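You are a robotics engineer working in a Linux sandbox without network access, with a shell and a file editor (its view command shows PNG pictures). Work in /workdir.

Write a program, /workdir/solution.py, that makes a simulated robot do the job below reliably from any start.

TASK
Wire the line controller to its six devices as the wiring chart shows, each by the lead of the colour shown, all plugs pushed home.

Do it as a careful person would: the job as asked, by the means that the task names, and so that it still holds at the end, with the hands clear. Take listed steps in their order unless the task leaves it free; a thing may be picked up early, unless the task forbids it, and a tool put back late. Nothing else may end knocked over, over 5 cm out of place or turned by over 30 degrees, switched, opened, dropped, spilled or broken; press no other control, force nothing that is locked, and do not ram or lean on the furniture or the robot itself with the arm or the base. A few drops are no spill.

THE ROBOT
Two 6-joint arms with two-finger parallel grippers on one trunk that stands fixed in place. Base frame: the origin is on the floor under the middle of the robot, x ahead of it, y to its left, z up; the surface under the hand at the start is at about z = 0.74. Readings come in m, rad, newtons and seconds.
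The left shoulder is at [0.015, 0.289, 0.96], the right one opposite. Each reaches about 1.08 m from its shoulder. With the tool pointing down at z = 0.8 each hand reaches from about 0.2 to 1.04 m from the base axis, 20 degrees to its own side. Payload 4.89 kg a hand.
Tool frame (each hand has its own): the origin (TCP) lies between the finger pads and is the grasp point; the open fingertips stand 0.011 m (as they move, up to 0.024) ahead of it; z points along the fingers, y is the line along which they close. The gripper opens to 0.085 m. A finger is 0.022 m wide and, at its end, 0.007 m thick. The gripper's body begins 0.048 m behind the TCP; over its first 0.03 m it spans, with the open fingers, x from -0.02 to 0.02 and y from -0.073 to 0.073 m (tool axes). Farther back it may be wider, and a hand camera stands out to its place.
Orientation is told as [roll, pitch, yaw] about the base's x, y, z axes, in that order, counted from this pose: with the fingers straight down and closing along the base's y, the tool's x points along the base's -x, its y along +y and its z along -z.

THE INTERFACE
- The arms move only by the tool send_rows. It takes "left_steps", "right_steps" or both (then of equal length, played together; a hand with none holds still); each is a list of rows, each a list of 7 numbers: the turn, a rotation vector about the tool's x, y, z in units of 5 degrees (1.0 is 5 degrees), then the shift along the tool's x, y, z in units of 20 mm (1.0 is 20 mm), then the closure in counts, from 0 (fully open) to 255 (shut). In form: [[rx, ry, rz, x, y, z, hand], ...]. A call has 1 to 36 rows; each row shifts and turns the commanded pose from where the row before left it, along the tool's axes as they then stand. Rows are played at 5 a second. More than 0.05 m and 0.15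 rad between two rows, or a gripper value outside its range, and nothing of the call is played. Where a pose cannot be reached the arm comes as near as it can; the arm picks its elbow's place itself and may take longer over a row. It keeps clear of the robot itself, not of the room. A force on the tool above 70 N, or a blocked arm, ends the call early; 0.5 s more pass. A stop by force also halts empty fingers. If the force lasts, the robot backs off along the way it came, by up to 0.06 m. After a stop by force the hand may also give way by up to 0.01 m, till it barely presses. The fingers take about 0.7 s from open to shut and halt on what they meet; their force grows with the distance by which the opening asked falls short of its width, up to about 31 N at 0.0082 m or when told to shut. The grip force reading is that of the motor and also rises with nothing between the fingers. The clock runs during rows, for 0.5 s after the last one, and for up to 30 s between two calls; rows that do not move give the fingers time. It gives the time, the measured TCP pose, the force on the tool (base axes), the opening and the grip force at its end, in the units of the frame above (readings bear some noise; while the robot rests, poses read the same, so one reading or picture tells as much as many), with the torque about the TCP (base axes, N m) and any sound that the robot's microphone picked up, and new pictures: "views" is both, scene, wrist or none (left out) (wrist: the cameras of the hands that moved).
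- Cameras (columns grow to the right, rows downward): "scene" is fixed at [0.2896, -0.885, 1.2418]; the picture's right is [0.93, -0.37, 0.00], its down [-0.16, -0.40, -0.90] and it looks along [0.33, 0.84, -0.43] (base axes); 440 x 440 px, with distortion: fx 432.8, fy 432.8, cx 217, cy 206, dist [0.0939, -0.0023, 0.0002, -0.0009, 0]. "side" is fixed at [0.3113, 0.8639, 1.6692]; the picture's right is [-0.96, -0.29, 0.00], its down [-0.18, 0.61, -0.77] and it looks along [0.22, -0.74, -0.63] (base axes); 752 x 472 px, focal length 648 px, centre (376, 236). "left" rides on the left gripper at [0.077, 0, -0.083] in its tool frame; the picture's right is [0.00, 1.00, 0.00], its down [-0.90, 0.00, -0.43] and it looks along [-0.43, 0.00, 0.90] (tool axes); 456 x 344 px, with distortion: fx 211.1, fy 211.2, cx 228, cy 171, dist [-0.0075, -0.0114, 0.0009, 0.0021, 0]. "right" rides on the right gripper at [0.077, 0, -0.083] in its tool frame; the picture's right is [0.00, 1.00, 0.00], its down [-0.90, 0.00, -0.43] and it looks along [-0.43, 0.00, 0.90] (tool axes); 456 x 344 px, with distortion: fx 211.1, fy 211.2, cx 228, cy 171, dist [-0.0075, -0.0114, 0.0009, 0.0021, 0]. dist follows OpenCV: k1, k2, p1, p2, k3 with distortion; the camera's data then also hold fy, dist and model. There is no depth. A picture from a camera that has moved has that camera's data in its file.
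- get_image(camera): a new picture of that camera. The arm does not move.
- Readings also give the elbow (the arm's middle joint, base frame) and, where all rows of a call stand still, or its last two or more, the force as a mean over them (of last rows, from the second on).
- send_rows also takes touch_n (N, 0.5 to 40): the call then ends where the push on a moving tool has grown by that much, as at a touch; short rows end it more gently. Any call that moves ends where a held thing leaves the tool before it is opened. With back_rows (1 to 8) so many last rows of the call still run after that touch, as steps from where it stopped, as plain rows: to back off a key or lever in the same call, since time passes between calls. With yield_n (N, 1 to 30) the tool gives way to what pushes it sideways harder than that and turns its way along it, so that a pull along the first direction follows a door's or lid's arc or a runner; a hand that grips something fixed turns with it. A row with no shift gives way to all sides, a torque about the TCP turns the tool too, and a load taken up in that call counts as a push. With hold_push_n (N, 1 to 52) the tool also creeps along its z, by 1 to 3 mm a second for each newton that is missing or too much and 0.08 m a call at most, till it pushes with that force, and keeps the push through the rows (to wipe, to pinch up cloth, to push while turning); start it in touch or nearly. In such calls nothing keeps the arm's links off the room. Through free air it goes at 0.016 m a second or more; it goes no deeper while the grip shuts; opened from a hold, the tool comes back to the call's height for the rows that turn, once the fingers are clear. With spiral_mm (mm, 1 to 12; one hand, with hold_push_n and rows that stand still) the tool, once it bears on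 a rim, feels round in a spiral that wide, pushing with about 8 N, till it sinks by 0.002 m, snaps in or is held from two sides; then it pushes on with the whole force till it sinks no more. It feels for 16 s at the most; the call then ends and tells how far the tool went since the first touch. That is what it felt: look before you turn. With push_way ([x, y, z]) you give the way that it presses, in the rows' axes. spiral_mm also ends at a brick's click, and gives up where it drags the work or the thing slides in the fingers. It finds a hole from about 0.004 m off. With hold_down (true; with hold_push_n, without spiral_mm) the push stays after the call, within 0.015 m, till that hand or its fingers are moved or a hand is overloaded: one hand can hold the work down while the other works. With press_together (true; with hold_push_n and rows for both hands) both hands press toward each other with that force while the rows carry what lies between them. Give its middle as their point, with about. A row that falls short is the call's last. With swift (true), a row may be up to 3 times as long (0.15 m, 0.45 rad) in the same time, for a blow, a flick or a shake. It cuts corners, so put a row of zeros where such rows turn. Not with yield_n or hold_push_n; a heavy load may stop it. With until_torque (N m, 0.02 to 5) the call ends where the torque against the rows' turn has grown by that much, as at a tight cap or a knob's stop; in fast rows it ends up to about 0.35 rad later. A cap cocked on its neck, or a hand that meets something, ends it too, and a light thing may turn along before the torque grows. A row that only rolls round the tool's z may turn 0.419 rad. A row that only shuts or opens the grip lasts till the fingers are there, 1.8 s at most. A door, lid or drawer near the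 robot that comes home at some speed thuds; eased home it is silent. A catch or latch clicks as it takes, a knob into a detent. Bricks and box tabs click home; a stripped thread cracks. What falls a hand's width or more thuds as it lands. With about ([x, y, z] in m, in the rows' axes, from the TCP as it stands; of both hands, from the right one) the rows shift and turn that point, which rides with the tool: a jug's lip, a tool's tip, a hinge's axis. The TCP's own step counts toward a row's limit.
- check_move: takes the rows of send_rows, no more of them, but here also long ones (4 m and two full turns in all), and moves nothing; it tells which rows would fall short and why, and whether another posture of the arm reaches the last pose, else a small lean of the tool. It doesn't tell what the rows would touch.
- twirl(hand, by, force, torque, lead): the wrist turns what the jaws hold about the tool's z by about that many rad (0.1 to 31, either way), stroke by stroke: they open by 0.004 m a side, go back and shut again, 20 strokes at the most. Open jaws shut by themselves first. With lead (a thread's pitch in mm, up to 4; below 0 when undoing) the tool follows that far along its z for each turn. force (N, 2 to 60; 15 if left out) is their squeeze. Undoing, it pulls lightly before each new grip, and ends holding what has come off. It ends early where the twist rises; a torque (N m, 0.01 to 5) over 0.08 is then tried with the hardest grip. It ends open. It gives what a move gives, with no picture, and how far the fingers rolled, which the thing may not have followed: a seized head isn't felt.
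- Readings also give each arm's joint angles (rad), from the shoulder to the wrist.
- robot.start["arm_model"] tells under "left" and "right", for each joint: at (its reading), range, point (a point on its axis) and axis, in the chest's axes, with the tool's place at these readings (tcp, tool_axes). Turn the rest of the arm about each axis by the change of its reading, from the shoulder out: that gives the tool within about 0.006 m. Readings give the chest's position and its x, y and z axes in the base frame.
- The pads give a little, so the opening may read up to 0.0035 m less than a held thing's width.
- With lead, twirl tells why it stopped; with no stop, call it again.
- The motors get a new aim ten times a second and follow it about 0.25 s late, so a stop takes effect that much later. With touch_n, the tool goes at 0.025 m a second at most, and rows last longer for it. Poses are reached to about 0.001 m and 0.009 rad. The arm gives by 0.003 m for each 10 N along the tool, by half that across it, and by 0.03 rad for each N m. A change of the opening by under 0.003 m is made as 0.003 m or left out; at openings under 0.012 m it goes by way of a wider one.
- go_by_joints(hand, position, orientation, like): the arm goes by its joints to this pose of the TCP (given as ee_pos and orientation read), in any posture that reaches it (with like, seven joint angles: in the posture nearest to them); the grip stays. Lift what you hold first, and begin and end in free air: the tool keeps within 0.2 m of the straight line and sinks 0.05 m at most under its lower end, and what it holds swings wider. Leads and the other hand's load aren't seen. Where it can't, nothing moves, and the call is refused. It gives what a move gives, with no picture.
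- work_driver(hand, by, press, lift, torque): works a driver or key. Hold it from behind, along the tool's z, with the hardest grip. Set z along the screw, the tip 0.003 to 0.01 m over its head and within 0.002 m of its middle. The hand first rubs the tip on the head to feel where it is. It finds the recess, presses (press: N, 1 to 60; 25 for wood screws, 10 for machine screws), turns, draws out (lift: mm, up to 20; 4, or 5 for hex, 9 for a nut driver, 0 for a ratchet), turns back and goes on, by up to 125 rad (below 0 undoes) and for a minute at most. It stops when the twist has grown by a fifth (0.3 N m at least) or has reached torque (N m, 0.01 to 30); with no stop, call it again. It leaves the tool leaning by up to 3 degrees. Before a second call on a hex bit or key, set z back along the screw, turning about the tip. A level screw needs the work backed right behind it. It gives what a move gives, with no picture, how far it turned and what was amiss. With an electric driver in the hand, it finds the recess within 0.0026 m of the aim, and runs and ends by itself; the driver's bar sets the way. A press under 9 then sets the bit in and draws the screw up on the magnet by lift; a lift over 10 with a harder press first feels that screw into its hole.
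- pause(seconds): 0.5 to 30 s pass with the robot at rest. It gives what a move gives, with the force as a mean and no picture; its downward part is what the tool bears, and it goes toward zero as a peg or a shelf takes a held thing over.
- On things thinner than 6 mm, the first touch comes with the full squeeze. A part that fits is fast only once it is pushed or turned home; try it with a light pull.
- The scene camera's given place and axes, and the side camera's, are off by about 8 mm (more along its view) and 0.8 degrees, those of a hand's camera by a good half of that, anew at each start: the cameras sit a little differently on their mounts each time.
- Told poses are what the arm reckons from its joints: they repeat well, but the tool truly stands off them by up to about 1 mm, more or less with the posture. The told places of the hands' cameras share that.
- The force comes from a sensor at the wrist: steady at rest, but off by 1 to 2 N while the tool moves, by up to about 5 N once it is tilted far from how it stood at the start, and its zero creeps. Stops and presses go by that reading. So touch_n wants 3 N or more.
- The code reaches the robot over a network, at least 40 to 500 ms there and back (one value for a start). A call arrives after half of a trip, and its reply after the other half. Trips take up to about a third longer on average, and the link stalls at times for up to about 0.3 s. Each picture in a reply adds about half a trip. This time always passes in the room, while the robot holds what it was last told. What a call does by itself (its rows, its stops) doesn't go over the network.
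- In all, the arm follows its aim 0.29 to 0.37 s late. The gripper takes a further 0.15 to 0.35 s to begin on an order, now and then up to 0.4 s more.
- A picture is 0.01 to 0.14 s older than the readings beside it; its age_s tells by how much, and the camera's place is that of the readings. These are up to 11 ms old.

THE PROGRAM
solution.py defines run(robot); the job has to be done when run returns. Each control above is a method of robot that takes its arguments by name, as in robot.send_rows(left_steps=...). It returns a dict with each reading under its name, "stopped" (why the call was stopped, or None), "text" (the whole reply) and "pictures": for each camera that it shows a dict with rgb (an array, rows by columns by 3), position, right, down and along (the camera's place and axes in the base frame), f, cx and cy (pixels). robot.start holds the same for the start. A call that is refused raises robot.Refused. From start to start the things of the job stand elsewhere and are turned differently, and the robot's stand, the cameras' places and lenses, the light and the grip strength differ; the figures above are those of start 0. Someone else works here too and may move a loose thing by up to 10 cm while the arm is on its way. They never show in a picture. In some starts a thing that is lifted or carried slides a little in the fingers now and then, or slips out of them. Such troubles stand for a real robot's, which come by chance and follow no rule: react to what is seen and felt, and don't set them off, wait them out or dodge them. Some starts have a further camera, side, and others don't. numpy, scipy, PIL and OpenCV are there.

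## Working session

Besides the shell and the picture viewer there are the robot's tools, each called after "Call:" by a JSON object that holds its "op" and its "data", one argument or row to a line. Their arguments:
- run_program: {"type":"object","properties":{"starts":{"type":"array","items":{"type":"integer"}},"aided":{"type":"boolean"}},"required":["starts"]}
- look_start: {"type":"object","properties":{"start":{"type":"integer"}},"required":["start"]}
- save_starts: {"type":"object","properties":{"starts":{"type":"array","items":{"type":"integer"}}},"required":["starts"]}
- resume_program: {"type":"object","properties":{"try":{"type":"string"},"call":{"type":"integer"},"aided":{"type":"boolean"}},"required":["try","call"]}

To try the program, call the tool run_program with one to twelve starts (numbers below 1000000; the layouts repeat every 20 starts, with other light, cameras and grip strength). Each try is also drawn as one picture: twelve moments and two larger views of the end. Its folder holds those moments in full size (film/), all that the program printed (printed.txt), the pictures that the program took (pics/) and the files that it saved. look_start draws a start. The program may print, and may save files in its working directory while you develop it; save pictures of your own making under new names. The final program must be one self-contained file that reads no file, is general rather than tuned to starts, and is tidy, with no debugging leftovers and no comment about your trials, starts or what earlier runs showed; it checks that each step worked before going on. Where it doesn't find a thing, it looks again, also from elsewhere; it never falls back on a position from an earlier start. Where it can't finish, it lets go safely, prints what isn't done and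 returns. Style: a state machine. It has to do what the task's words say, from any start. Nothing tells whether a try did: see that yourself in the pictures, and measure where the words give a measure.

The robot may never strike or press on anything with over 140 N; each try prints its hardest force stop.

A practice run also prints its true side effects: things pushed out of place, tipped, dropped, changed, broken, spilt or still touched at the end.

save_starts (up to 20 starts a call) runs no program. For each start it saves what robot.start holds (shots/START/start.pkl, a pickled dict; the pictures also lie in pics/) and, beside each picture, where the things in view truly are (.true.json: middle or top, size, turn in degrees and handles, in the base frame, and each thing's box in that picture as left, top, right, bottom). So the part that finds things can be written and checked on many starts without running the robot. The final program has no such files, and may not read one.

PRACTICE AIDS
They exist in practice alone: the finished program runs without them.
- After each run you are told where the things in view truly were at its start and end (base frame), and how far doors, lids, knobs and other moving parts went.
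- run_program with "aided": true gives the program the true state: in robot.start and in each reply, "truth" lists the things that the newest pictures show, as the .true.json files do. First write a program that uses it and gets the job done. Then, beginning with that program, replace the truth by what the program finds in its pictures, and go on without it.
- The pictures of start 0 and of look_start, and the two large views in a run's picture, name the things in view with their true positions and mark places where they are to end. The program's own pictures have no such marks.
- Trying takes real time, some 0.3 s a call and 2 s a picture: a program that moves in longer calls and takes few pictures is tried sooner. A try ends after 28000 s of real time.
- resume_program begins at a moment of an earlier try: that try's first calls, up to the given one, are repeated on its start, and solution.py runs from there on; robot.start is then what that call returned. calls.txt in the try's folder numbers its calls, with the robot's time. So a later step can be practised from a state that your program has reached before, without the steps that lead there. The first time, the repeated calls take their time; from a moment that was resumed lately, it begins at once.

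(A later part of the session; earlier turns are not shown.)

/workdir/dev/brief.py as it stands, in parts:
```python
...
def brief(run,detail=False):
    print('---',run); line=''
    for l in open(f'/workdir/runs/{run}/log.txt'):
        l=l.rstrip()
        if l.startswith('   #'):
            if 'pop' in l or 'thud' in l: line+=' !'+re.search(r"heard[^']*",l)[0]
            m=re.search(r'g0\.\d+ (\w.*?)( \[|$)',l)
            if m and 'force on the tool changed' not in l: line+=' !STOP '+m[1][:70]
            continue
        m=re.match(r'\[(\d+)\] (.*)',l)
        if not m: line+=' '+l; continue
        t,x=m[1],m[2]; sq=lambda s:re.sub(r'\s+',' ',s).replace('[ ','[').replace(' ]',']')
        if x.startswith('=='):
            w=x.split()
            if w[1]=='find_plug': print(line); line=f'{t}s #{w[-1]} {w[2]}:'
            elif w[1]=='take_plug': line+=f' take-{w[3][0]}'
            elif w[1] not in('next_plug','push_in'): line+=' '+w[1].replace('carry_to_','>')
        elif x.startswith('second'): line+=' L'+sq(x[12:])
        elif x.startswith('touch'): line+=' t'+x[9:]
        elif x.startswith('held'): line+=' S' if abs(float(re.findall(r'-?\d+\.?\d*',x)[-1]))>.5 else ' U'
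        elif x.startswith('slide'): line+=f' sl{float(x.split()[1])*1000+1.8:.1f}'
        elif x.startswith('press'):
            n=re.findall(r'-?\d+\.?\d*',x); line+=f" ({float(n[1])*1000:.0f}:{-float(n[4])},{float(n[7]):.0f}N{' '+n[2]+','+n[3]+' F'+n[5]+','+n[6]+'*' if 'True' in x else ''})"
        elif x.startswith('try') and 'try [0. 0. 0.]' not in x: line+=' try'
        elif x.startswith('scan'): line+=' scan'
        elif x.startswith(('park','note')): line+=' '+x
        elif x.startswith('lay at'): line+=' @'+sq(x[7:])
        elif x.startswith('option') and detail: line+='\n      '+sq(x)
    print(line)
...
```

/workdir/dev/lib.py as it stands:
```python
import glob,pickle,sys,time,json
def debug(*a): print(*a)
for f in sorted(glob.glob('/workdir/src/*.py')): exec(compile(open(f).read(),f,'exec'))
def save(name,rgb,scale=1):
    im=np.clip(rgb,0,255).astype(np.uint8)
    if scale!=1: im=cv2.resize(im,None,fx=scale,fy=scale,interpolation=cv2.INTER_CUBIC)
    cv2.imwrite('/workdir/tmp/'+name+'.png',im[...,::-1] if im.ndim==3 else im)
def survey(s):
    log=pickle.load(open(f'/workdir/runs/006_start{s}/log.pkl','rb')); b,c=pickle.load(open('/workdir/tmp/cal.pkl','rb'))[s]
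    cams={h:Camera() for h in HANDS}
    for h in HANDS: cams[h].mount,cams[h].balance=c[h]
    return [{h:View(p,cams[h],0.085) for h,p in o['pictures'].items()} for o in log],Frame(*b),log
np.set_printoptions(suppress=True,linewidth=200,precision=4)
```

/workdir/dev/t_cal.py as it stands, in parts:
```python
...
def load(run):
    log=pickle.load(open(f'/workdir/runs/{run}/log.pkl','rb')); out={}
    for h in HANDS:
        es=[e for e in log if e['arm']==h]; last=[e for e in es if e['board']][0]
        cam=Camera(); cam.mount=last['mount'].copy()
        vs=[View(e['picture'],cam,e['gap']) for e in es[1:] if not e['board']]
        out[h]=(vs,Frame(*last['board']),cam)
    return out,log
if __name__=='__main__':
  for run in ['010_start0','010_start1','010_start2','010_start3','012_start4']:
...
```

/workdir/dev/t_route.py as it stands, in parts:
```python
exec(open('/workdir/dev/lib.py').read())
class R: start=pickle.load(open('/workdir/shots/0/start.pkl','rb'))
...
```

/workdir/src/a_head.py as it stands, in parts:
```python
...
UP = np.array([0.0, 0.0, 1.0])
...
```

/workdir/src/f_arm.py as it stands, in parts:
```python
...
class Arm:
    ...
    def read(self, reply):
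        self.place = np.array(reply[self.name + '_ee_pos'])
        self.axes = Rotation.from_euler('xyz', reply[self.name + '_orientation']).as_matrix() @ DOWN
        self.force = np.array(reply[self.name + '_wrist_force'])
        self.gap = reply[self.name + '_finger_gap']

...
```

```bash
cd /workdir && sed -i "s/if m and 'force on the tool changed' not in l/if m and 'force on the tool change' not in l/" dev/brief.py && cat > dev/t_tilt.py <<'EOF'
exec(open('/workdir/dev/lib.py').read())
import re
def cases(run):
    log=pickle.load(open(f'/workdir/runs/{run}/log.pkl','rb')); txt=open(f'/workdir/runs/{run}/log.txt').read()
    out=[]
    for i,e in enumerate(log):
        if e['held'] and abs(e['held'][2][2])>.5 and not log[i-1]['held'] and i+2<len(log) and log[i+2]['held']:
            seg=txt[txt.index(f"view {log[i+2]['call']}\n"):]; seg=seg[:seg.index('==')]
            n=seg.count('press'); ok='True' in seg
            out.append((log[i-2],log[i-1],e,log[i+1],log[i+2],n,ok))
    return out
def truth(e,colour,near):
    c=[t for t in e['truth'] or [] if t['name']==colour+' plug' and np.linalg.norm(np.array(t['centre'])-near)<.02]
    return c[0] if c else None
if __name__=='__main__':
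  for run in sys.argv[1:]:
    for look,look2,g,h,h2,n,ok in cases(run):
        col=g['held'][0]; s=f"{run[-2:]} #{g['call']} {col[:3]} {g['arm'][0]} n={n} {'ok ' if ok else 'BAD'}"
        near=g['place']+g['axes']@g['held'][1]
        t=truth(look2,col,near-.03*UP); s+=f" lying {t['centre'][2]} {t['tilt']} {t['foot_top_z']}" if t else ''
        for e in (g,h,h2):
            near=e['place']+e['axes']@e['held'][1]; t=truth(e,col,near)
            if t:
                way=e['axes']@e['held'][2]; side=e['axes'][:,1]; d=np.array(t['centre'])-near
                s+=f" | t{t['tilt']} ax{d@way*1000:.1f} x{d@np.cross(way,side)*1000:.1f} y{d@side*1000:.1f}"
        print(s)
EOF
python dev/t_tilt.py 013_start0 013_start1 013_start3 013_start8
```

```text
t0 #84 red r n=10 ok  lying 0.748 82 [0.738, 0.757] | t83 ax0.5 x-1.3 y0.1 | t7 ax0.7 x-1.3 y0.8 | t7 ax0.9 x-2.0 y0.6
t0 #118 red r n=2 ok  lying 0.746 90 [0.739, 0.753] | t90 ax-1.5 x0.4 y0.2 | t1 ax-2.4 x0.7 y-0.1 | t1 ax-1.7 x-0.1 y0.5
t0 #168 whi r n=2 ok  lying 0.747 86 [0.739, 0.755] | t87 ax-0.7 x-0.7 y0.5 | t3 ax-0.9 x-0.4 y0.3 | t3 ax-0.7 x-0.6 y0.0
t0 #195 whi r n=2 ok  lying 0.746 90 [0.739, 0.753] | t90 ax-2.0 x0.2 y-0.2 | t0 ax-1.2 x0.3 y0.3 | t0 ax-2.1 x0.5 y-0.3
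t0 #218 blu r n=2 ok  lying 0.746 90 [0.739, 0.753] | t90 ax-1.9 x0.3 y-0.2 | t1 ax-1.8 x-0.1 y0.2 | t1 ax-1.2 x0.1 y-0.2
t0 #244 blu r n=11 BAD lying 0.749 78 [0.736, 0.761] | t78 ax-2.5 x-2.7 y0.2 | t12 ax-3.3 x-2.4 y0.4 | t12 ax-3.1 x-2.2 y0.1
t0 #282 blu r n=11 BAD lying 0.751 66 [0.734, 0.769] | t67 ax-3.1 x-5.1 y0.2 | t23 ax-3.6 x-4.9 y0.1 | t23 ax-3.4 x-4.6 y-0.3
t0 #320 blu r n=11 BAD lying 0.751 66 [0.734, 0.769] | t67 ax-3.3 x-5.2 y0.6 | t23 ax-3.2 x-5.2 y0.3 | t23 ax-2.9 x-5.2 y0.1
t0 #358 blu r n=11 BAD lying 0.751 66 [0.734, 0.769] | t67 ax-2.6 x-5.6 y0.3 | t23 ax-2.3 x-5.5 y0.0 | t23 ax-2.8 x-4.8 y-0.1
t0 #396 blu r n=11 BAD lying 0.751 66 [0.734, 0.769] | t67 ax-3.0 x-5.3 y-0.2 | t23 ax-2.3 x-4.9 y0.5 | t23 ax-2.4 x-5.2 y0.2
t0 #434 blu r n=11 BAD lying 0.751 66 [0.734, 0.769] | t66 ax-2.3 x-5.7 y0.2 | t23 ax-3.1 x-4.8 y0.2 | t23 ax-2.7 x-4.9 y-0.4
t0 #472 blu r n=2 ok  lying 0.746 90 [0.739, 0.754] | t90 ax-1.8 x0.1 y0.1 | t1 ax-1.6 x-0.4 y-0.2 | t1 ax-1.8 x0.5 y-0.0
t0 #495 yel r n=11 BAD lying 0.746 90 [0.74, 0.752] | t90 ax-1.1 x0.7 y0.1 | t1 ax-1.0 x0.3 y0.3 | t1 ax-0.8 x-0.5 y-0.0
t0 #539 yel r n=2 ok  lying 0.746 90 [0.738, 0.754] | t90 ax-1.1 x0.4 y0.0 | t1 ax-0.7 x-0.6 y0.3 | t1 ax-0.2 x-0.6 y0.0
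t0 #565 yel r n=2 ok  lying 0.746 90 [0.74, 0.753] | t90 ax-0.0 x-0.3 y-0.2 | t2 ax-0.1 x0.3 y-0.2 | t2 ax-0.4 x0.9 y-0.1
t0 #609 pur r n=11 ok  lying 0.748 84 [0.738, 0.757] | t83 ax-0.4 x-1.5 y-0.2 | t6 ax-0.1 x-1.4 y-0.1 | t6 ax0.2 x-1.7 y-0.2
t0 #644 pur r n=2 ok  lying 0.746 90 [0.738, 0.754] | t90 ax-1.3 x-0.6 y-0.2 | t1 ax-1.8 x0.6 y0.0 | t1 ax-2.2 x0.2 y-0.3
t0 #667 ora r n=2 ok 
t0 #693 ora r n=11 BAD
t0 #731 ora r n=11 BAD
t0 #769 ora r n=2 ok 
t1 #64 red l n=2 ok  lying 0.746 90 [0.74, 0.752] | t91 ax1.4 x-0.3 y-0.6 | t2 ax1.7 x-1.1 y0.0 | t2 ax1.1 x-0.9 y0.1
t1 #107 red r n=2 ok  lying 0.746 90 [0.739, 0.753] | t90 ax-0.6 x0.7 y0.2 | t2 ax0.7 x-0.6 y0.1 | t1 ax1.0 x-0.8 y-0.3
t1 #150 whi l n=2 ok  lying 0.747 86 [0.739, 0.755] | t87 ax0.0 x0.4 y-0.2 | t3 ax0.8 x-1.3 y-0.2 | t3 ax0.8 x-1.7 y-0.4
t1 #177 whi r n=2 ok  lying 0.746 90 [0.739, 0.753] | t90 ax0.8 x0.9 y-0.4 | t2 ax1.7 x-0.4 y0.6 | t2 ax1.4 x-0.9 y0.1
t1 #201 blu l n=2 ok  lying 0.746 90 [0.74, 0.752] | t90 ax0.9 x0.7 y-0.6 | t2 ax2.0 x-0.6 y0.2 | t2 ax1.4 x-0.3 y-0.5
t1 #228 blu r n=11 BAD lying 0.746 90 [0.738, 0.754] | t90 ax1.0 x1.1 y-0.1 | t3 ax1.4 x-0.9 y-0.5 | t3 ax1.2 x-0.9 y-0.1
t1 #266 blu r n=2 ok  lying 0.746 90 [0.74, 0.752] | t90 ax0.3 x0.7 y-0.7 | t1 ax0.6 x-0.2 y-0.7 | t1 ax1.0 x-0.8 y-0.4
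t1 #289 yel r n=2 ok  lying 0.746 90 [0.74, 0.752] | t90 ax-0.5 x0.9 y-0.2 | t3 ax1.4 x0.3 y-0.6 | t3 ax1.0 x-0.6 y-0.8
t1 #315 yel r n=11 BAD lying 0.746 90 [0.739, 0.753] | t90 ax0.1 x1.1 y-0.1 | t2 ax-0.1 x-0.9 y0.1 | t2 ax0.7 x-0.8 y-0.4
t1 #353 yel r n=11 BAD lying 0.75 72 [0.735, 0.765] | t72 ax-0.7 x-3.8 y-0.2 | t17 ax-0.3 x-4.3 y0.0 | t17 ax0.3 x-4.8 y-0.5
t1 #391 yel r n=11 BAD lying 0.751 66 [0.735, 0.767] | t67 ax-0.3 x-4.7 y-0.7 | t23 ax0.0 x-5.6 y-0.4 | t23 ax0.1 x-5.6 y0.3
t3 #64 red l n=2 ok  lying 0.746 90 [0.74, 0.752] | t90 ax-0.6 x0.1 y0.1 | t1 ax0.0 x-0.4 y-0.6 | t1 ax-0.8 x-0.8 y0.2
t3 #91 red r n=11 BAD lying 0.746 90 [0.739, 0.753] | t89 ax0.7 x-0.1 y-0.1 | t0 ax1.8 x0.0 y-0.5 | t0 ax1.1 x-0.2 y0.1
t3 #129 red r n=11 BAD lying 0.751 66 [0.735, 0.767] | t67 ax-0.9 x-4.9 y0.2 | t19 ax-0.8 x-5.5 y-0.7 | t19 ax-0.7 x-5.8 y0.1
t3 #169 red r n=2 ok  lying 0.746 90 [0.738, 0.755] | t90 ax-0.9 x0.7 y0.2 | t2 ax-0.6 x0.8 y0.2 | t1 ax-0.2 x0.9 y-0.7
t3 #212 whi r n=2 ok  lying 0.747 88 [0.739, 0.754] | t85 ax1.2 x-1.9 y-0.4 | t4 ax-0.1 x-1.2 y-0.0 | t4 ax0.2 x-1.6 y-0.6
t3 #240 whi r n=2 ok  lying 0.747 92 [0.737, 0.756] | t92 ax1.4 x-0.9 y-0.5 | t3 ax0.7 x-0.3 y-0.2 | t2 ax1.1 x-1.0 y0.0
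t3 #268 blu r n=11 BAD lying 0.751 66 [0.734, 0.768] | t67 ax-0.6 x-5.6 y-0.0 | t22 ax-0.5 x-4.9 y-0.1 | t22 ax0.2 x-5.2 y0.0
t3 #312 blu r n=2 ok  lying 0.746 90 [0.739, 0.753] | t90 ax-0.6 x0.1 y0.1 | t1 ax-0.2 x-0.5 y-0.5 | t1 ax0.3 x-0.7 y-0.6
t3 #340 blu r n=2 ok  lying 0.746 90 [0.74, 0.752] | t90 ax1.2 x-0.1 y-0.2 | t1 ax1.0 x-0.5 y0.1 | t2 ax1.5 x-0.5 y-0.3
t3 #363 yel r n=2 ok  lying 0.746 90 [0.74, 0.752] | t90 ax0.7 x-0.4 y-0.3 | t1 ax0.6 x-0.3 y-0.7 | t1 ax1.3 x0.3 y-0.0
t3 #389 yel r n=7 ok  lying 0.746 90 [0.738, 0.755] | t90 ax0.5 x-0.3 y-0.5 | t1 ax0.3 x0.1 y-0.1 | t1 ax0.9 x-0.3 y-0.2
t3 #418 pur l n=3 ok  lying 0.746 90 [0.74, 0.752] | t90 ax0.3 x0.3 y-0.3 | t3 ax-0.4 x-0.4 y0.1 | t3 ax0.4 x0.1 y0.1
t3 #446 pur r n=2 ok  lying 0.746 90 [0.74, 0.752] | t90 ax0.9 x0.2 y-0.6 | t1 ax1.0 x0.4 y0.3 | t1 ax0.7 x0.2 y0.4
t8 #44 red l n=2 ok  lying 0.746 90 [0.74, 0.752] | t90 ax-0.1 x1.0 y0.9 | t1 ax0.4 x0.1 y0.3 | t1 ax0.6 x-0.2 y0.3
t8 #71 red r n=11 BAD lying 0.746 90 [0.739, 0.753] | t90 ax0.3 x0.6 y0.0 | t1 ax0.9 x-0.1 y-0.3 | t1 ax1.1 x0.1 y0.4
t8 #109 red r n=11 BAD lying 0.751 66 [0.735, 0.768] | t66 ax-1.5 x-5.2 y-0.4 | t24 ax-1.2 x-5.8 y0.1 | t24 ax-1.5 x-5.8 y-0.1
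t8 #149 red r n=2 ok  lying 0.746 90 [0.738, 0.755] | t90 ax0.1 x0.2 y-0.3 | t1 ax-0.1 x0.1 y-0.6 | t1 ax-0.2 x-0.7 y-0.4
t8 #172 whi r n=2 ok  lying 0.746 90 [0.74, 0.752] | t90 ax0.6 x0.4 y-0.1 | t1 ax0.1 x0.3 y-0.5 | t1 ax0.8 x0.2 y0.2
t8 #198 whi r n=3 ok  lying 0.746 90 [0.739, 0.753] | t90 ax1.0 x0.5 y-0.1 | t1 ax1.8 x-0.5 y-0.3 | t1 ax1.2 x0.1 y0.3
t8 #242 blu l n=10 ok  lying 0.748 80 [0.738, 0.759] | t79 ax0.1 x-1.9 y-0.4 | t10 ax0.4 x-2.8 y0.7 | t9 ax1.0 x-2.6 y0.7
t8 #277 blu r n=2 ok  lying 0.746 90 [0.738, 0.754] | t90 ax1.3 x0.6 y0.2 | t0 ax0.9 x0.3 y0.1 | t0 ax0.8 x-0.0 y-0.1
t8 #300 yel r n=2 ok  lying 0.746 90 [0.74, 0.752] | t90 ax0.4 x0.2 y-0.2 | t1 ax0.9 x0.2 y0.1 | t1 ax-0.3 x-0.3 y-0.2
t8 #326 yel r n=2 ok  lying 0.746 90 [0.738, 0.754] | t90 ax0.8 x0.5 y0.4 | t4 ax0.5 x-0.1 y-0.3 | t4 ax0.8 x-0.3 y0.1
t8 #350 pur l n=2 ok  lying 0.746 90 [0.74, 0.752] | t90 ax-0.4 x0.1 y1.1 | t1 ax0.9 x-0.5 y0.8 | t1 ax0.5 x-0.0 y0.4
t8 #377 pur r n=11 BAD lying 0.746 90 [0.738, 0.755] | t90 ax1.0 x-0.3 y-0.7 | t1 ax1.6 x0.2 y-0.4 | t0 ax1.5 x-0.3 y-0.4
t8 #435 pur r n=11 BAD lying 0.751 66 [0.735, 0.767] | t68 ax-3.1 x-5.1 y0.3 | t21 ax-3.0 x-5.0 y-0.2 | t21 ax-2.2 x-4.6 y0.3
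t8 #475 pur r n=11 BAD lying 0.746 90 [0.739, 0.753] | t90 ax-0.2 x0.7 y-0.0 | t2 ax-0.3 x0.2 y0.2 | t2 ax-0.5 x0.2 y0.2
```

```bash
cd /workdir && wc -l src/*.py dev/*.py && ls runs
```

```text
   55 src/a_head.py
  102 src/b_view.py
  133 src/c_board.py
  126 src/d_leads.py
   73 src/e_chart.py
  155 src/f_arm.py
  101 src/g_plan.py
  425 src/h_job.py
   36 dev/base.py
   33 dev/brief.py
   23 dev/build.py
   18 dev/cam.py
    5 dev/ed.py
   59 dev/exp_push.py
   63 dev/exp_push2.py
   59 dev/hooks.py
   13 dev/lib.py
   11 dev/mont.py
   11 dev/prep.py
    9 dev/t_board.py
   24 dev/t_cal.py
    4 dev/t_chart.py
   14 dev/t_chart0.py
   24 dev/t_col.py
   34 dev/t_geom.py
   15 dev/t_ortho.py
   32 dev/t_plug.py
   12 dev/t_route.py
   26 dev/t_tilt.py
   30 dev/tri.py
 1725 total
002_start0
003_start0
004_start0
005_start0
006_start20
006_start21
006_start22
006_start23
006_start24
006_start25
006_start26
006_start27
006_start28
006_start29
006_start30
006_start31
007_start0
008_start0
009_start0
010_start0
010_start1
010_start2
010_start3
011_start0
011_start1
011_start2
011_start3
012_start0
012_start1
012_start2
012_start4
013_start0
013_start1
013_start3
013_start8
```

```bash
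cd /workdir && cat src/h_job.py
```

```text
# ---------------------------------------------------------------- the job

SAFE_HEIGHT, HANG_HEIGHT = 0.22, 0.52
SEARCH = [np.zeros(3)] + [0.0028 * heading(np.pi * k / 3) for k in (3, 0, 2, 5, 1, 4)]
# Ways down with a hanging lead: the share of the way gone, the height, and the share of the hand's turn.
LAYING = ((0.0, 0.38, 0.0), (0.3, 0.33, 0.4), (0.6, 0.24, 0.8), (0.8, 0.13, 1.0), (0.9, 0.06, 1.0), (0.94, 0.025, 1.0),
          (1.0, 0.018, 1.0))
TRAILING = ((0.0, 0.33, 0.0), (0.35, 0.29, 0.0), (0.65, 0.24, 0.3), (0.85, 0.19, 0.7), (0.95, 0.14, 1.0))


class GiveUp(Exception):
    """The job cannot be finished."""


class Wire:
    """One row of the chart. Its device's socket is filled first, then its port."""

    def __init__(self, port, colour, device):
        self.colour, self.device, self.port = colour, device, 6 + port
        self.looks = 0


class Job:
    """The state machine: each state does one step, checks it, and returns the next state."""

    def __init__(self, robot):
        self.rig = Rig(robot)
        self.arms = self.rig.arms
        self.port_arm = self.arms[1]
        self.board = self.bench = self.wire = self.arm = self.plug = self.grasp = None
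        self.board_views, self.wires, self.to_park, self.sightings, self.misses = [], [], [], [], []

    # -- getting to know the bench

    def find_board(self):
        for x in (0.62, 0.74, 0.50):
            self.rig.play({arm: [Pose.looking(np.array([x, 0.24 * arm.side, BENCH_Z]), 0.38, 0.0, 0.1)]
                           for arm in self.arms}, still=2)
            self.board = spot_board([self.rig.view(arm) for arm in self.arms])
            if self.board:
                return self.measure_board
        raise GiveUp('the board was not found')

    def measure_board(self):
        stands = [(0.09, 1.2, 0.0), (0.09, -0.3, -0.55), (-0.09, -0.8, 0.0), (-0.09, 0.5, -0.55), (0.0, 0.9, -0.5),
                  (0.0, 0.0, 0.15), (0.0, -0.3, -0.3), (0.05, 0.8, 0.1), (-0.05, 0.2, -0.1)]
        for arm in self.arms:
            self.use(arm)
            views = []
            for offset, turn, tilt in stands:
                target = self.board.to_base([0.06, offset * arm.side, PORT_TOP])
                yaw = bearing(target - arm.shoulder) + turn * arm.side
                pose = arm.first_in_reach(Pose.looking(target, 0.26, yaw, tilt - lean) for lean in (0.0, 0.2, 0.4))
                if arm.board is None and pose:
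                    views.append(self.rig.view_from(arm, pose))
                    arm.board = calibrate(views, self.board) if len(views) > 4 else None
            if arm.board is None:
                raise GiveUp(f'the {arm.name} camera did not make out the sockets')
            balance_colours(views, arm.board)
            self.board, self.board_views = arm.board, views
        return self.study_chart

    def study_chart(self):
        target = self.board.to_base([0.27, 0.02, 0.12])
        for distance in (0.33, 0.38, 0.30):
            view = self.rig.view_from(self.arm, Pose.looking(target, distance, self.board.yaw, -0.85, rise=0.26))
            chart = locate_chart(view, self.board)
            if chart is None:
                continue
            target = chart.to_base(chart_spots((0,), (60,)).mean(axis=(0, 1)))
            rows = read_chart(view, chart, self.board_views, self.board)
            if rows:
                self.wires = [Wire(port, *row) for port, row in enumerate(rows)]
                self.bench = Bench(self.board, chart)
                print('chart:', ', '.join(f'port {w.port - 5} {w.colour} to device {w.device + 1}' for w in self.wires))
                return self.plan_work
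        raise GiveUp('the chart could not be read')

    def plan_work(self):
        """Leads that lie across the board go aside first."""
        self.scan(COLOURS)
        for wire in self.wires[1:]:
            loops = [[plug.along(-back) for back in (0.05, 0.1, 0.15, 0.2)] for plug in self.sightings
                     if plug.colour == wire.colour]
            if loops and within(self.board.to_local(np.mean(loops, axis=0)), PLATE, 0.005).any():
                self.to_park.append(wire)
        debug('park', [w.colour for w in self.to_park])  # DEV
        return self.next_plug

    # -- taking a plug

    def next_plug(self):
        waiting = self.to_park + [wire for wire in self.wires if wire.port not in self.bench.filled]
        if not waiting:
            return self.finish
        self.wire = waiting[0]
        return self.find_plug

    def find_plug(self):
        wire = self.wire
        wire.looks += 1
        if wire.looks > 10:
            raise GiveUp(f'the {wire.colour} lead could not be wired')
        if not self.seen_plugs():
            self.scan([wire.colour])
        if not self.seen_plugs():
            return self.find_plug
        hint = max(self.seen_plugs(), key=lambda plug: plug.score - self.missed(plug))
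        arms = sorted(self.arms, key=lambda arm: (not self.suits(arm, hint), np.linalg.norm(hint.centre - arm.shoulder)))
        self.use(arms[0])
        view = self.look_at(hint)
        options = []
        for plug in self.seen_plugs():
            if np.linalg.norm(plug.centre - hint.centre) < 0.06:
                for grasp in [upright_grasp(plug)] + [slanted_grasp(plug)] * self.suits(self.arm, plug):
                    grasp, clutter = finger_room(view, plug, grasp)
                    if self.arm.reaches(grasp, grasp.raised(0.1)):
                        cost = clutter * (4 if grasp.tilt else 1.5) + 0.5 * (grasp.tilt == 0) - plug.score + self.missed(plug, grasp.tilt)
                        cost += 30 * max(0.0, -self.bench.clearance(grasp))
                        debug('option', plug.centre, round(np.degrees(bearing(plug.way))), round(plug.score, 2), grasp.tilt > 0, round(clutter, 2), round(cost, 2))  # DEV
                        options.append((cost, plug, grasp))
        if not options:
            return self.find_plug
        _, self.plug, self.grasp = min(options, key=lambda option: option[0])
        return self.take_plug

    def take_plug(self):
        arm, plug, grasp = self.arm, self.plug, self.grasp
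        arm.grip = NARROW
        standoff = grasp.shifted(0.03 * UP - 0.04 * grasp.axes[:, 2])
        view = self.rig.view_from(arm, standoff.raised(0.05), standoff)
        again = fit_lying_plug(view, plug.colour, plug.centre)
        debug('second look', ((again.centre - plug.centre) * 1000).round(1), round(np.degrees(bearing(again.way) - bearing(plug.way)), 1), round(again.score, 2))  # DEV
        if again.score < 0.6 or np.linalg.norm(again.centre - plug.centre) > 0.004:
            self.misses.append((plug, grasp.tilt))
            self.rig.go(arm, standoff.raised(0.06))
            return self.find_plug
        self.rig.go(arm, grasp.raised(0.018))
        self.rig.go(arm, grasp.raised(-0.006), step=0.002, touch_n=4)
        height = arm.place[2] - grasp.place[2]
        debug('touch at', round(height * 1000, 1))  # DEV
        if height < (0.0025 if grasp.tilt else 0.0055):
            centre = plug.centre + height * UP
            self.rig.go(arm, arm.aim.raised(0.0005))
            self.rig.set_grip(arm, SHUT)
            if arm.holds_plug():
                level = np.array([1, 0, 1])
                arm.held = Plug(plug.colour, level * ((centre - arm.place) @ arm.axes), level * (plug.way @ arm.axes))
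                debug('held', arm.held.centre, arm.held.way)  # DEV
                self.sightings = [other for other in self.sightings if other.colour != plug.colour]
                self.rig.view_from(arm, arm.aim.raised(0.03))  # DEV
                if grasp.tilt == 0:
                    return self.lay_out
                return self.carry_to_port if self.tethered() else self.carry_to_device
        self.misses.append((plug, grasp.tilt))
        self.let_go()
        return self.find_plug

    # -- carrying it

    def lay_out(self):
        """Lay the held plug where it can be taken at a slant, and a loose lead straight behind it."""
        arm = self.arm
        plug, pose, aloft = self.place_to_lay()
        if self.tethered():
            near = pose.shifted(-0.05 * plug.way)
            self.rig.go(arm, arm.aim.raised(0.12), near.raised(0.16), near.raised(0.03), pose.raised(0.012), step=0.035)
        else:
            self.hoist(aloft)
            self.rig.go(arm, *descent(aloft, pose, LAYING), step=0.03)
        self.rig.go(arm, pose.raised(-0.006), step=0.002, touch_n=4)
        self.rig.go(arm, arm.aim.raised(0.001))
        self.let_go()
        peek(self, 'laid')  # DEV
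        self.sightings.append(plug)
        if self.wire in self.to_park:
            self.to_park.remove(self.wire)
        return self.next_plug

    def carry_to_device(self):
        """Let the lead hang, and trail its other plug to a bare place before the board."""
        path, self.tail = self.route(self.arm)
        self.hoist(path[0])
        self.rig.go(self.arm, *path[1:], step=0.03)
        peek(self, 'trailed')  # DEV
        return self.push_in

    def carry_to_port(self):
        """Lift the plug over its twin, so that the slack falls between the devices and the controller."""
        arm, seat = self.arm, self.port_pose()
        apex = seat.shifted(arm.board.to_base(SOCKETS[self.wire.device]) - arm.board.to_base(SOCKETS[self.wire.port]))
        apex = arm.first_in_reach(apex.raised(height) for height in (0.27, 0.22, 0.17)) or apex.raised(0.13)
        self.rig.go(arm, arm.aim.raised(0.10), apex, seat.raised(0.13), step=0.035)
        peek(self, 'lifted')  # DEV
        return self.push_in

    # -- plugging it in

    def push_in(self):
        arm = self.arm
        index = self.wire.port if self.tethered() else self.wire.device
        mouth, yaw = arm.board.to_base(SOCKETS[index]), arm.aim.yaw
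        back = -0.025 * heading(yaw)
        view = self.rig.view_from(arm, Pose.putting(arm.held.along(TO_TIP), mouth + back + 0.05 * UP, yaw, -SLANT))
        slide = slide_in_fingers(view, self.held_plug())
        tip = arm.held.along(TO_TIP + (slide or 0.0))
        seat = Pose.putting(tip, mouth, yaw, -SLANT)
        self.rig.go(arm, seat.shifted(back + 0.003 * UP), seat.raised(0.003), step=0.01, still=3)
        debug('hover error', ((arm.place + arm.axes @ tip - mouth - 0.003 * UP) @ turn_z(yaw) * 1000).round(1))  # DEV
        self.rig.view(arm)  # DEV
        seat, rest = seat.shifted((seat.axes - arm.axes) @ tip), arm.force

        def press(aim, depth, step=0.003):
            self.rig.go(arm, aim.raised(-depth), step=step, still=3, pushing=True)
            debug('press', index, depth, 'tip', ((arm.place + arm.axes @ tip - mouth) @ turn_z(yaw) * 1000).round(1), 'F', ((arm.force - rest) @ turn_z(yaw)).round(1), self.rig.snapped)  # DEV
            return mouth[2] - (arm.place + arm.axes @ tip)[2], (arm.force - rest)[2]

        self.rig.snapped = False
        for shift in SEARCH:
            aim = seat.shifted(turn_z(yaw) @ shift)
            debug('try', shift * 1000)  # DEV
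            self.rig.go(arm, aim.raised(0.003), step=0.004)
            sunk, push = press(aim, 0.0055, step=0.002)
            if sunk > 0.0015:
                for nudge in (0.0, -0.002, 0.002):
                    if nudge:
                        press(aim, 0.006)
                        press(aim.shifted(nudge * heading(yaw)), 0.006, step=0.001)
                    for depth in (0.016, 0.019):
                        sunk, push = press(aim.shifted(nudge * heading(yaw)), depth)
                        if self.rig.snapped:
                            self.rig.go(arm, arm.aim.shifted(arm.place - arm.aim.place))
                            self.bench.filled.add(index)
                            return self.leave_plug
                self.rig.go(arm, aim.raised(0.003), step=0.004)
                break
            self.rig.go(arm, aim.raised(0.003), step=0.004)
        self.rig.view(arm)  # DEV
        peek(self, 'failed')  # DEV
        self.rig.go(arm, seat.raised(0.10))
        return self.lay_out

    def leave_plug(self):
        arm = self.arm
        self.rig.set_grip(arm, AJAR)
        arm.held = None
        back = arm.aim.shifted(-0.07 * arm.aim.axes[:, 2])
        self.rig.go(arm, back, back.raised(0.13), step=0.03)
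        peek(self, 'left')  # DEV
        if self.wire.port not in self.bench.filled:
            self.sightings.append(self.tail)
        return self.next_plug

    def recover(self):
        """After a mishap: let go of what is left in the hand, rise, and look again."""
        if self.bench is None:
            raise GiveUp('the hands could not move freely')
        if self.arm.held and self.arm.holds_plug():
            self.rig.go(self.arm, self.arm.aim.raised(0.03))
            return self.lay_out
        self.let_go()
        self.sightings = [plug for plug in self.sightings if plug.colour != self.wire.colour]
        return self.next_plug

    def finish(self):
        self.use(self.arms[1])  # DEV
        self.rig.view_from(self.arm, Pose.looking(self.board.to_base([0.06, 0.0, PORT_TOP]), 0.26, 0.0, -0.3))  # DEV
        self.use(None)
        return None

    # -- moves that the states share

    def use(self, arm):
        """Make one arm the working one, and send the other out of its way."""
        idle = [other for other in self.arms if other is not arm and np.linalg.norm(other.place - other.rest.place) > 0.02]
        if idle:
            self.rig.play({other: self.way_to(other, other.rest) for other in idle})
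        self.arm = arm

    @staticmethod
    def way_to(arm, pose):
        """Waypoints to a pose that pass over everything on the bench."""
        lifts = [max(0.0, BENCH_Z + SAFE_HEIGHT - end.place[2]) for end in (arm.aim, pose)]
        if np.linalg.norm(arm.place - pose.place) < 0.12:
            return [pose]
        return [end.raised(lift) for end, lift in zip((arm.aim, pose), lifts) if lift > 0.01] + [pose]

    def let_go(self):
        arm = self.arm
        self.rig.set_grip(arm, NARROW)
        arm.held = None
        self.rig.go(arm, arm.aim.raised(max(0.01, BENCH_Z + 0.14 - arm.place[2])))

    def hoist(self, aloft):
        """Lift the held lead clear of everything, then carry it over to a pose."""
        arm = self.arm
        spots = [aloft.toward(arm.aim, share).place for share in (1.0, 0.8, 0.6, 0.3, 0.0)]
        above = next(filter(None, (held_aloft(arm, spot, HANG_HEIGHT, arm.aim.yaw) for spot in spots)), aloft)
        self.rig.go(arm, arm.aim.raised(0.12), above)
        self.rig.go(arm, aloft, gentle=True, still=2)
        peek(self, 'aloft')  # DEV

    def scan(self, colours):
        """Look the bench over with both hands."""
        self.sightings = [plug for plug in self.sightings if plug.colour not in colours]
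        for x in (0.0, -0.2):
            for arm in self.arms:
                arm.grip = OPEN
            poses = {arm: Pose.looking(self.board.to_base([x, 0.27 * arm.side, 0.0]), 0.34, 0.0, 0.15) for arm in self.arms}
            self.rig.play({arm: self.way_to(arm, pose) for arm, pose in poses.items()}, still=2)
            for arm in self.arms:
                view = self.rig.view(arm)
                self.bench.note(view)
                area = (max(x - 0.22, BENCH_AREA[0]), x + 0.28, *((-0.08, 0.46) if arm.side > 0 else (-0.62, 0.08)))
                self.sightings += lying_plugs(view, self.bench, arm.board, colours, area)
        self.sightings = distinct(self.sightings)
        debug('scan', [(p.colour, p.centre[:2].round(3).tolist(), round(float(p.score), 2)) for p in self.sightings])  # DEV

    def look_at(self, hint):
        """Look closely at where a plug was seen, and note the plugs of its colour that lie there now."""
        arm = self.arm
        yaw = upright_grasp(hint).yaw
        poses = [Pose.looking(hint.centre, 0.24, turn * yaw, tilt) for tilt in (0.2, -0.1, -0.4) for turn in (1, 0)]
        arm.grip = OPEN
        view = self.rig.view_from(arm, *self.way_to(arm, arm.first_in_reach(poses) or poses[-1]))
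        self.bench.note(view)
        x, y, _ = self.board.to_local(hint.centre)
        self.sightings = [plug for plug in self.sightings
                          if plug.colour != hint.colour or np.linalg.norm(plug.centre - hint.centre) > 0.1]
        self.sightings += lying_plugs(view, self.bench, arm.board, [hint.colour], (x - 0.14, x + 0.14, y - 0.14, y + 0.14))
        return view

    # -- judging what can be done

    def tethered(self):
        return self.wire.device in self.bench.filled

    def seen_plugs(self):
        return [plug for plug in self.sightings if plug.colour == self.wire.colour]

    def missed(self, plug, tilt=None):
        """A penalty for the grasps that have failed at this place."""
        return 0.6 * sum(np.linalg.norm(plug.centre - other.centre) < 0.01 and tilt in (None, tried) for other, tried in self.misses)

    def held_plug(self):
        arm = self.arm
        return Plug(arm.held.colour, arm.place + arm.axes @ arm.held.centre, arm.axes @ arm.held.way)

    def suits(self, arm, plug):
        """Whether this arm can take the plug at a slant as it lies, and put it in."""
        return self.wire not in self.to_park and self.can_slant(arm, plug) and (
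            arm is self.port_arm if self.tethered() else self.route(arm) is not None)

    def can_slant(self, arm, plug):
        grasp = slanted_grasp(plug)
        return bool(abs(grasp.yaw) < 2.0 and arm.reaches(grasp, grasp.raised(0.12)) and self.bench.clearance(grasp) > 0.006)

    def port_pose(self):
        """At a port the hand leans along the row, over the ports that are still empty."""
        board = self.port_arm.board
        return Pose.putting(FINGERTIP, board.to_base(SOCKETS[self.wire.port] + 0.02 * UP), board.yaw + np.pi / 2, -SLANT)

    def route(self, arm):
        """The arm's way to the device, and where the lead's other plug comes to lie; None if there is no way."""
        socket, options = arm.board.to_base(SOCKETS[self.wire.device] * [1, 1, 0]), []
        first_yaw = self.board.yaw - arm.side * 1.9
        ends = [Pose.putting(FINGERTIP, socket + (DEVICE_TOP + 0.018) * UP, self.board.yaw - arm.side * turn, -SLANT)
                for turn in (0.6, 0.5, 0.4, 0.3)]
        end = next((end for end in ends if self.bench.clearance(end) > 0), ends[-1])
        for angle in np.radians([10, 20, 30, 40, 50]):
            way = heading(self.board.yaw + np.pi + arm.side * angle)
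            tail = Plug(self.wire.colour, socket + PLUG_RADIUS * UP + 0.28 * way, way)
            aloft = Pose.putting(FINGERTIP, socket + 0.34 * way - 0.07 * heading(first_yaw) + 0.48 * UP, first_yaw, -SLANT)
            path = [aloft, *descent(aloft, end, TRAILING)]
            if arm.reaches(*path, end) and self.can_slant(self.port_arm, tail):
                clutter = self.bench.clutter(beside(tail.centre, way, stencil(range(-60, 81, 5), range(-40, 41, 5)))).mean()
                options.append((5 * clutter + abs(angle - 0.6) / 3, path, tail))
        return min(options, key=lambda option: option[0])[1:] if options else None

    def place_to_lay(self):
        """A bare place for the held plug: the plug there, the hand's pose there, and its pose over the lead's far end."""
        arm, parking = self.arm, self.wire in self.to_park
        if self.tethered():
            angles = self.board.yaw + np.pi + np.radians(np.repeat(np.arange(-60, 61, 10), 3))
            ways = np.array([heading(angle) for angle in angles])
            centres = self.board.to_base(SOCKETS[self.wire.device] * [1, 1, 0] + PLUG_RADIUS * UP) + ways * np.resize([0.26, 0.28, 0.30], (len(ways), 1))
            costs = 0.2 * np.abs(angles - np.pi)
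        else:
            spots = self.board.to_base(grid((-0.32, -0.04, -0.52, 0.38), PLUG_RADIUS, 0.02).reshape(-1, 3))
            angles = np.repeat(np.pi + np.radians(np.arange(-105, 106, 15)), len(spots))
            centres, ways = np.resize(spots, (len(angles), 3)), np.c_[np.cos(angles), np.sin(angles), 0 * angles]
            lanes = beside(centres, ways, stencil(range(-440, -20, 6), (-15, 0, 15)))
            local = self.board.to_local(lanes)
            barred = within(local, PLATE, 0.02) | (local[..., 0] > 0.17) | (local[..., 0] < -0.36) | (within(local, BEFORE_BOARD) & parking)
            costs = 100.0 * barred.any(axis=1) + 3 * self.bench.clutter(lanes).mean(axis=1)
            costs += 3 * self.bench.clutter(beside(centres, ways, stencil(range(-450, -370, 8), range(-32, 33, 8)))).mean(axis=1)
            costs += 0.3 * np.linalg.norm(centres - self.board.to_base([-0.22, 0.0, 0.0]), axis=1) * (not parking)
            costs += 1.0 * within(local, BEFORE_BOARD, 0.09).mean(axis=1) * parking
        costs += 8 * self.bench.clutter(beside(centres, ways, stencil(range(-50, 41, 6), range(-36, 37, 6)))).mean(axis=1)
        tilt = np.arctan2(arm.held.way[2], abs(arm.held.way[0])) * np.sign(arm.held.way[0])
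        for choice in np.argsort(costs)[:400]:
            plug = Plug(self.wire.colour, centres[choice], ways[choice])
            pose = Pose.putting(arm.held.centre, plug.centre, bearing(-np.sign(arm.held.way[0]) * plug.way), tilt)
            aloft = self.tethered() or held_aloft(arm, plug.along(-0.40), HANG_HEIGHT - 0.03, pose.yaw)
            if aloft and arm.reaches(pose, pose.raised(0.12)) and self.bench.clearance(pose) > 0.01 and (
                    parking or any(self.suits(other, plug) for other in self.arms)):
                debug('lay at', plug.centre, round(np.degrees(bearing(plug.way))), round(costs[choice], 2))  # DEV
                return plug, pose, aloft
        raise GiveUp('there is no room to lay a lead down')


def run(robot):
    job = Job(robot)
    state = job.find_board
    while state:
        note_state(job, state)  # DEV
        try:
            state = state()
        except Mishap as mishap:
            print('mishap:', mishap)
            state = job.recover
        except GiveUp as reason:
            print('not done:', reason)
            state = None
    dump(job)  # DEV
```

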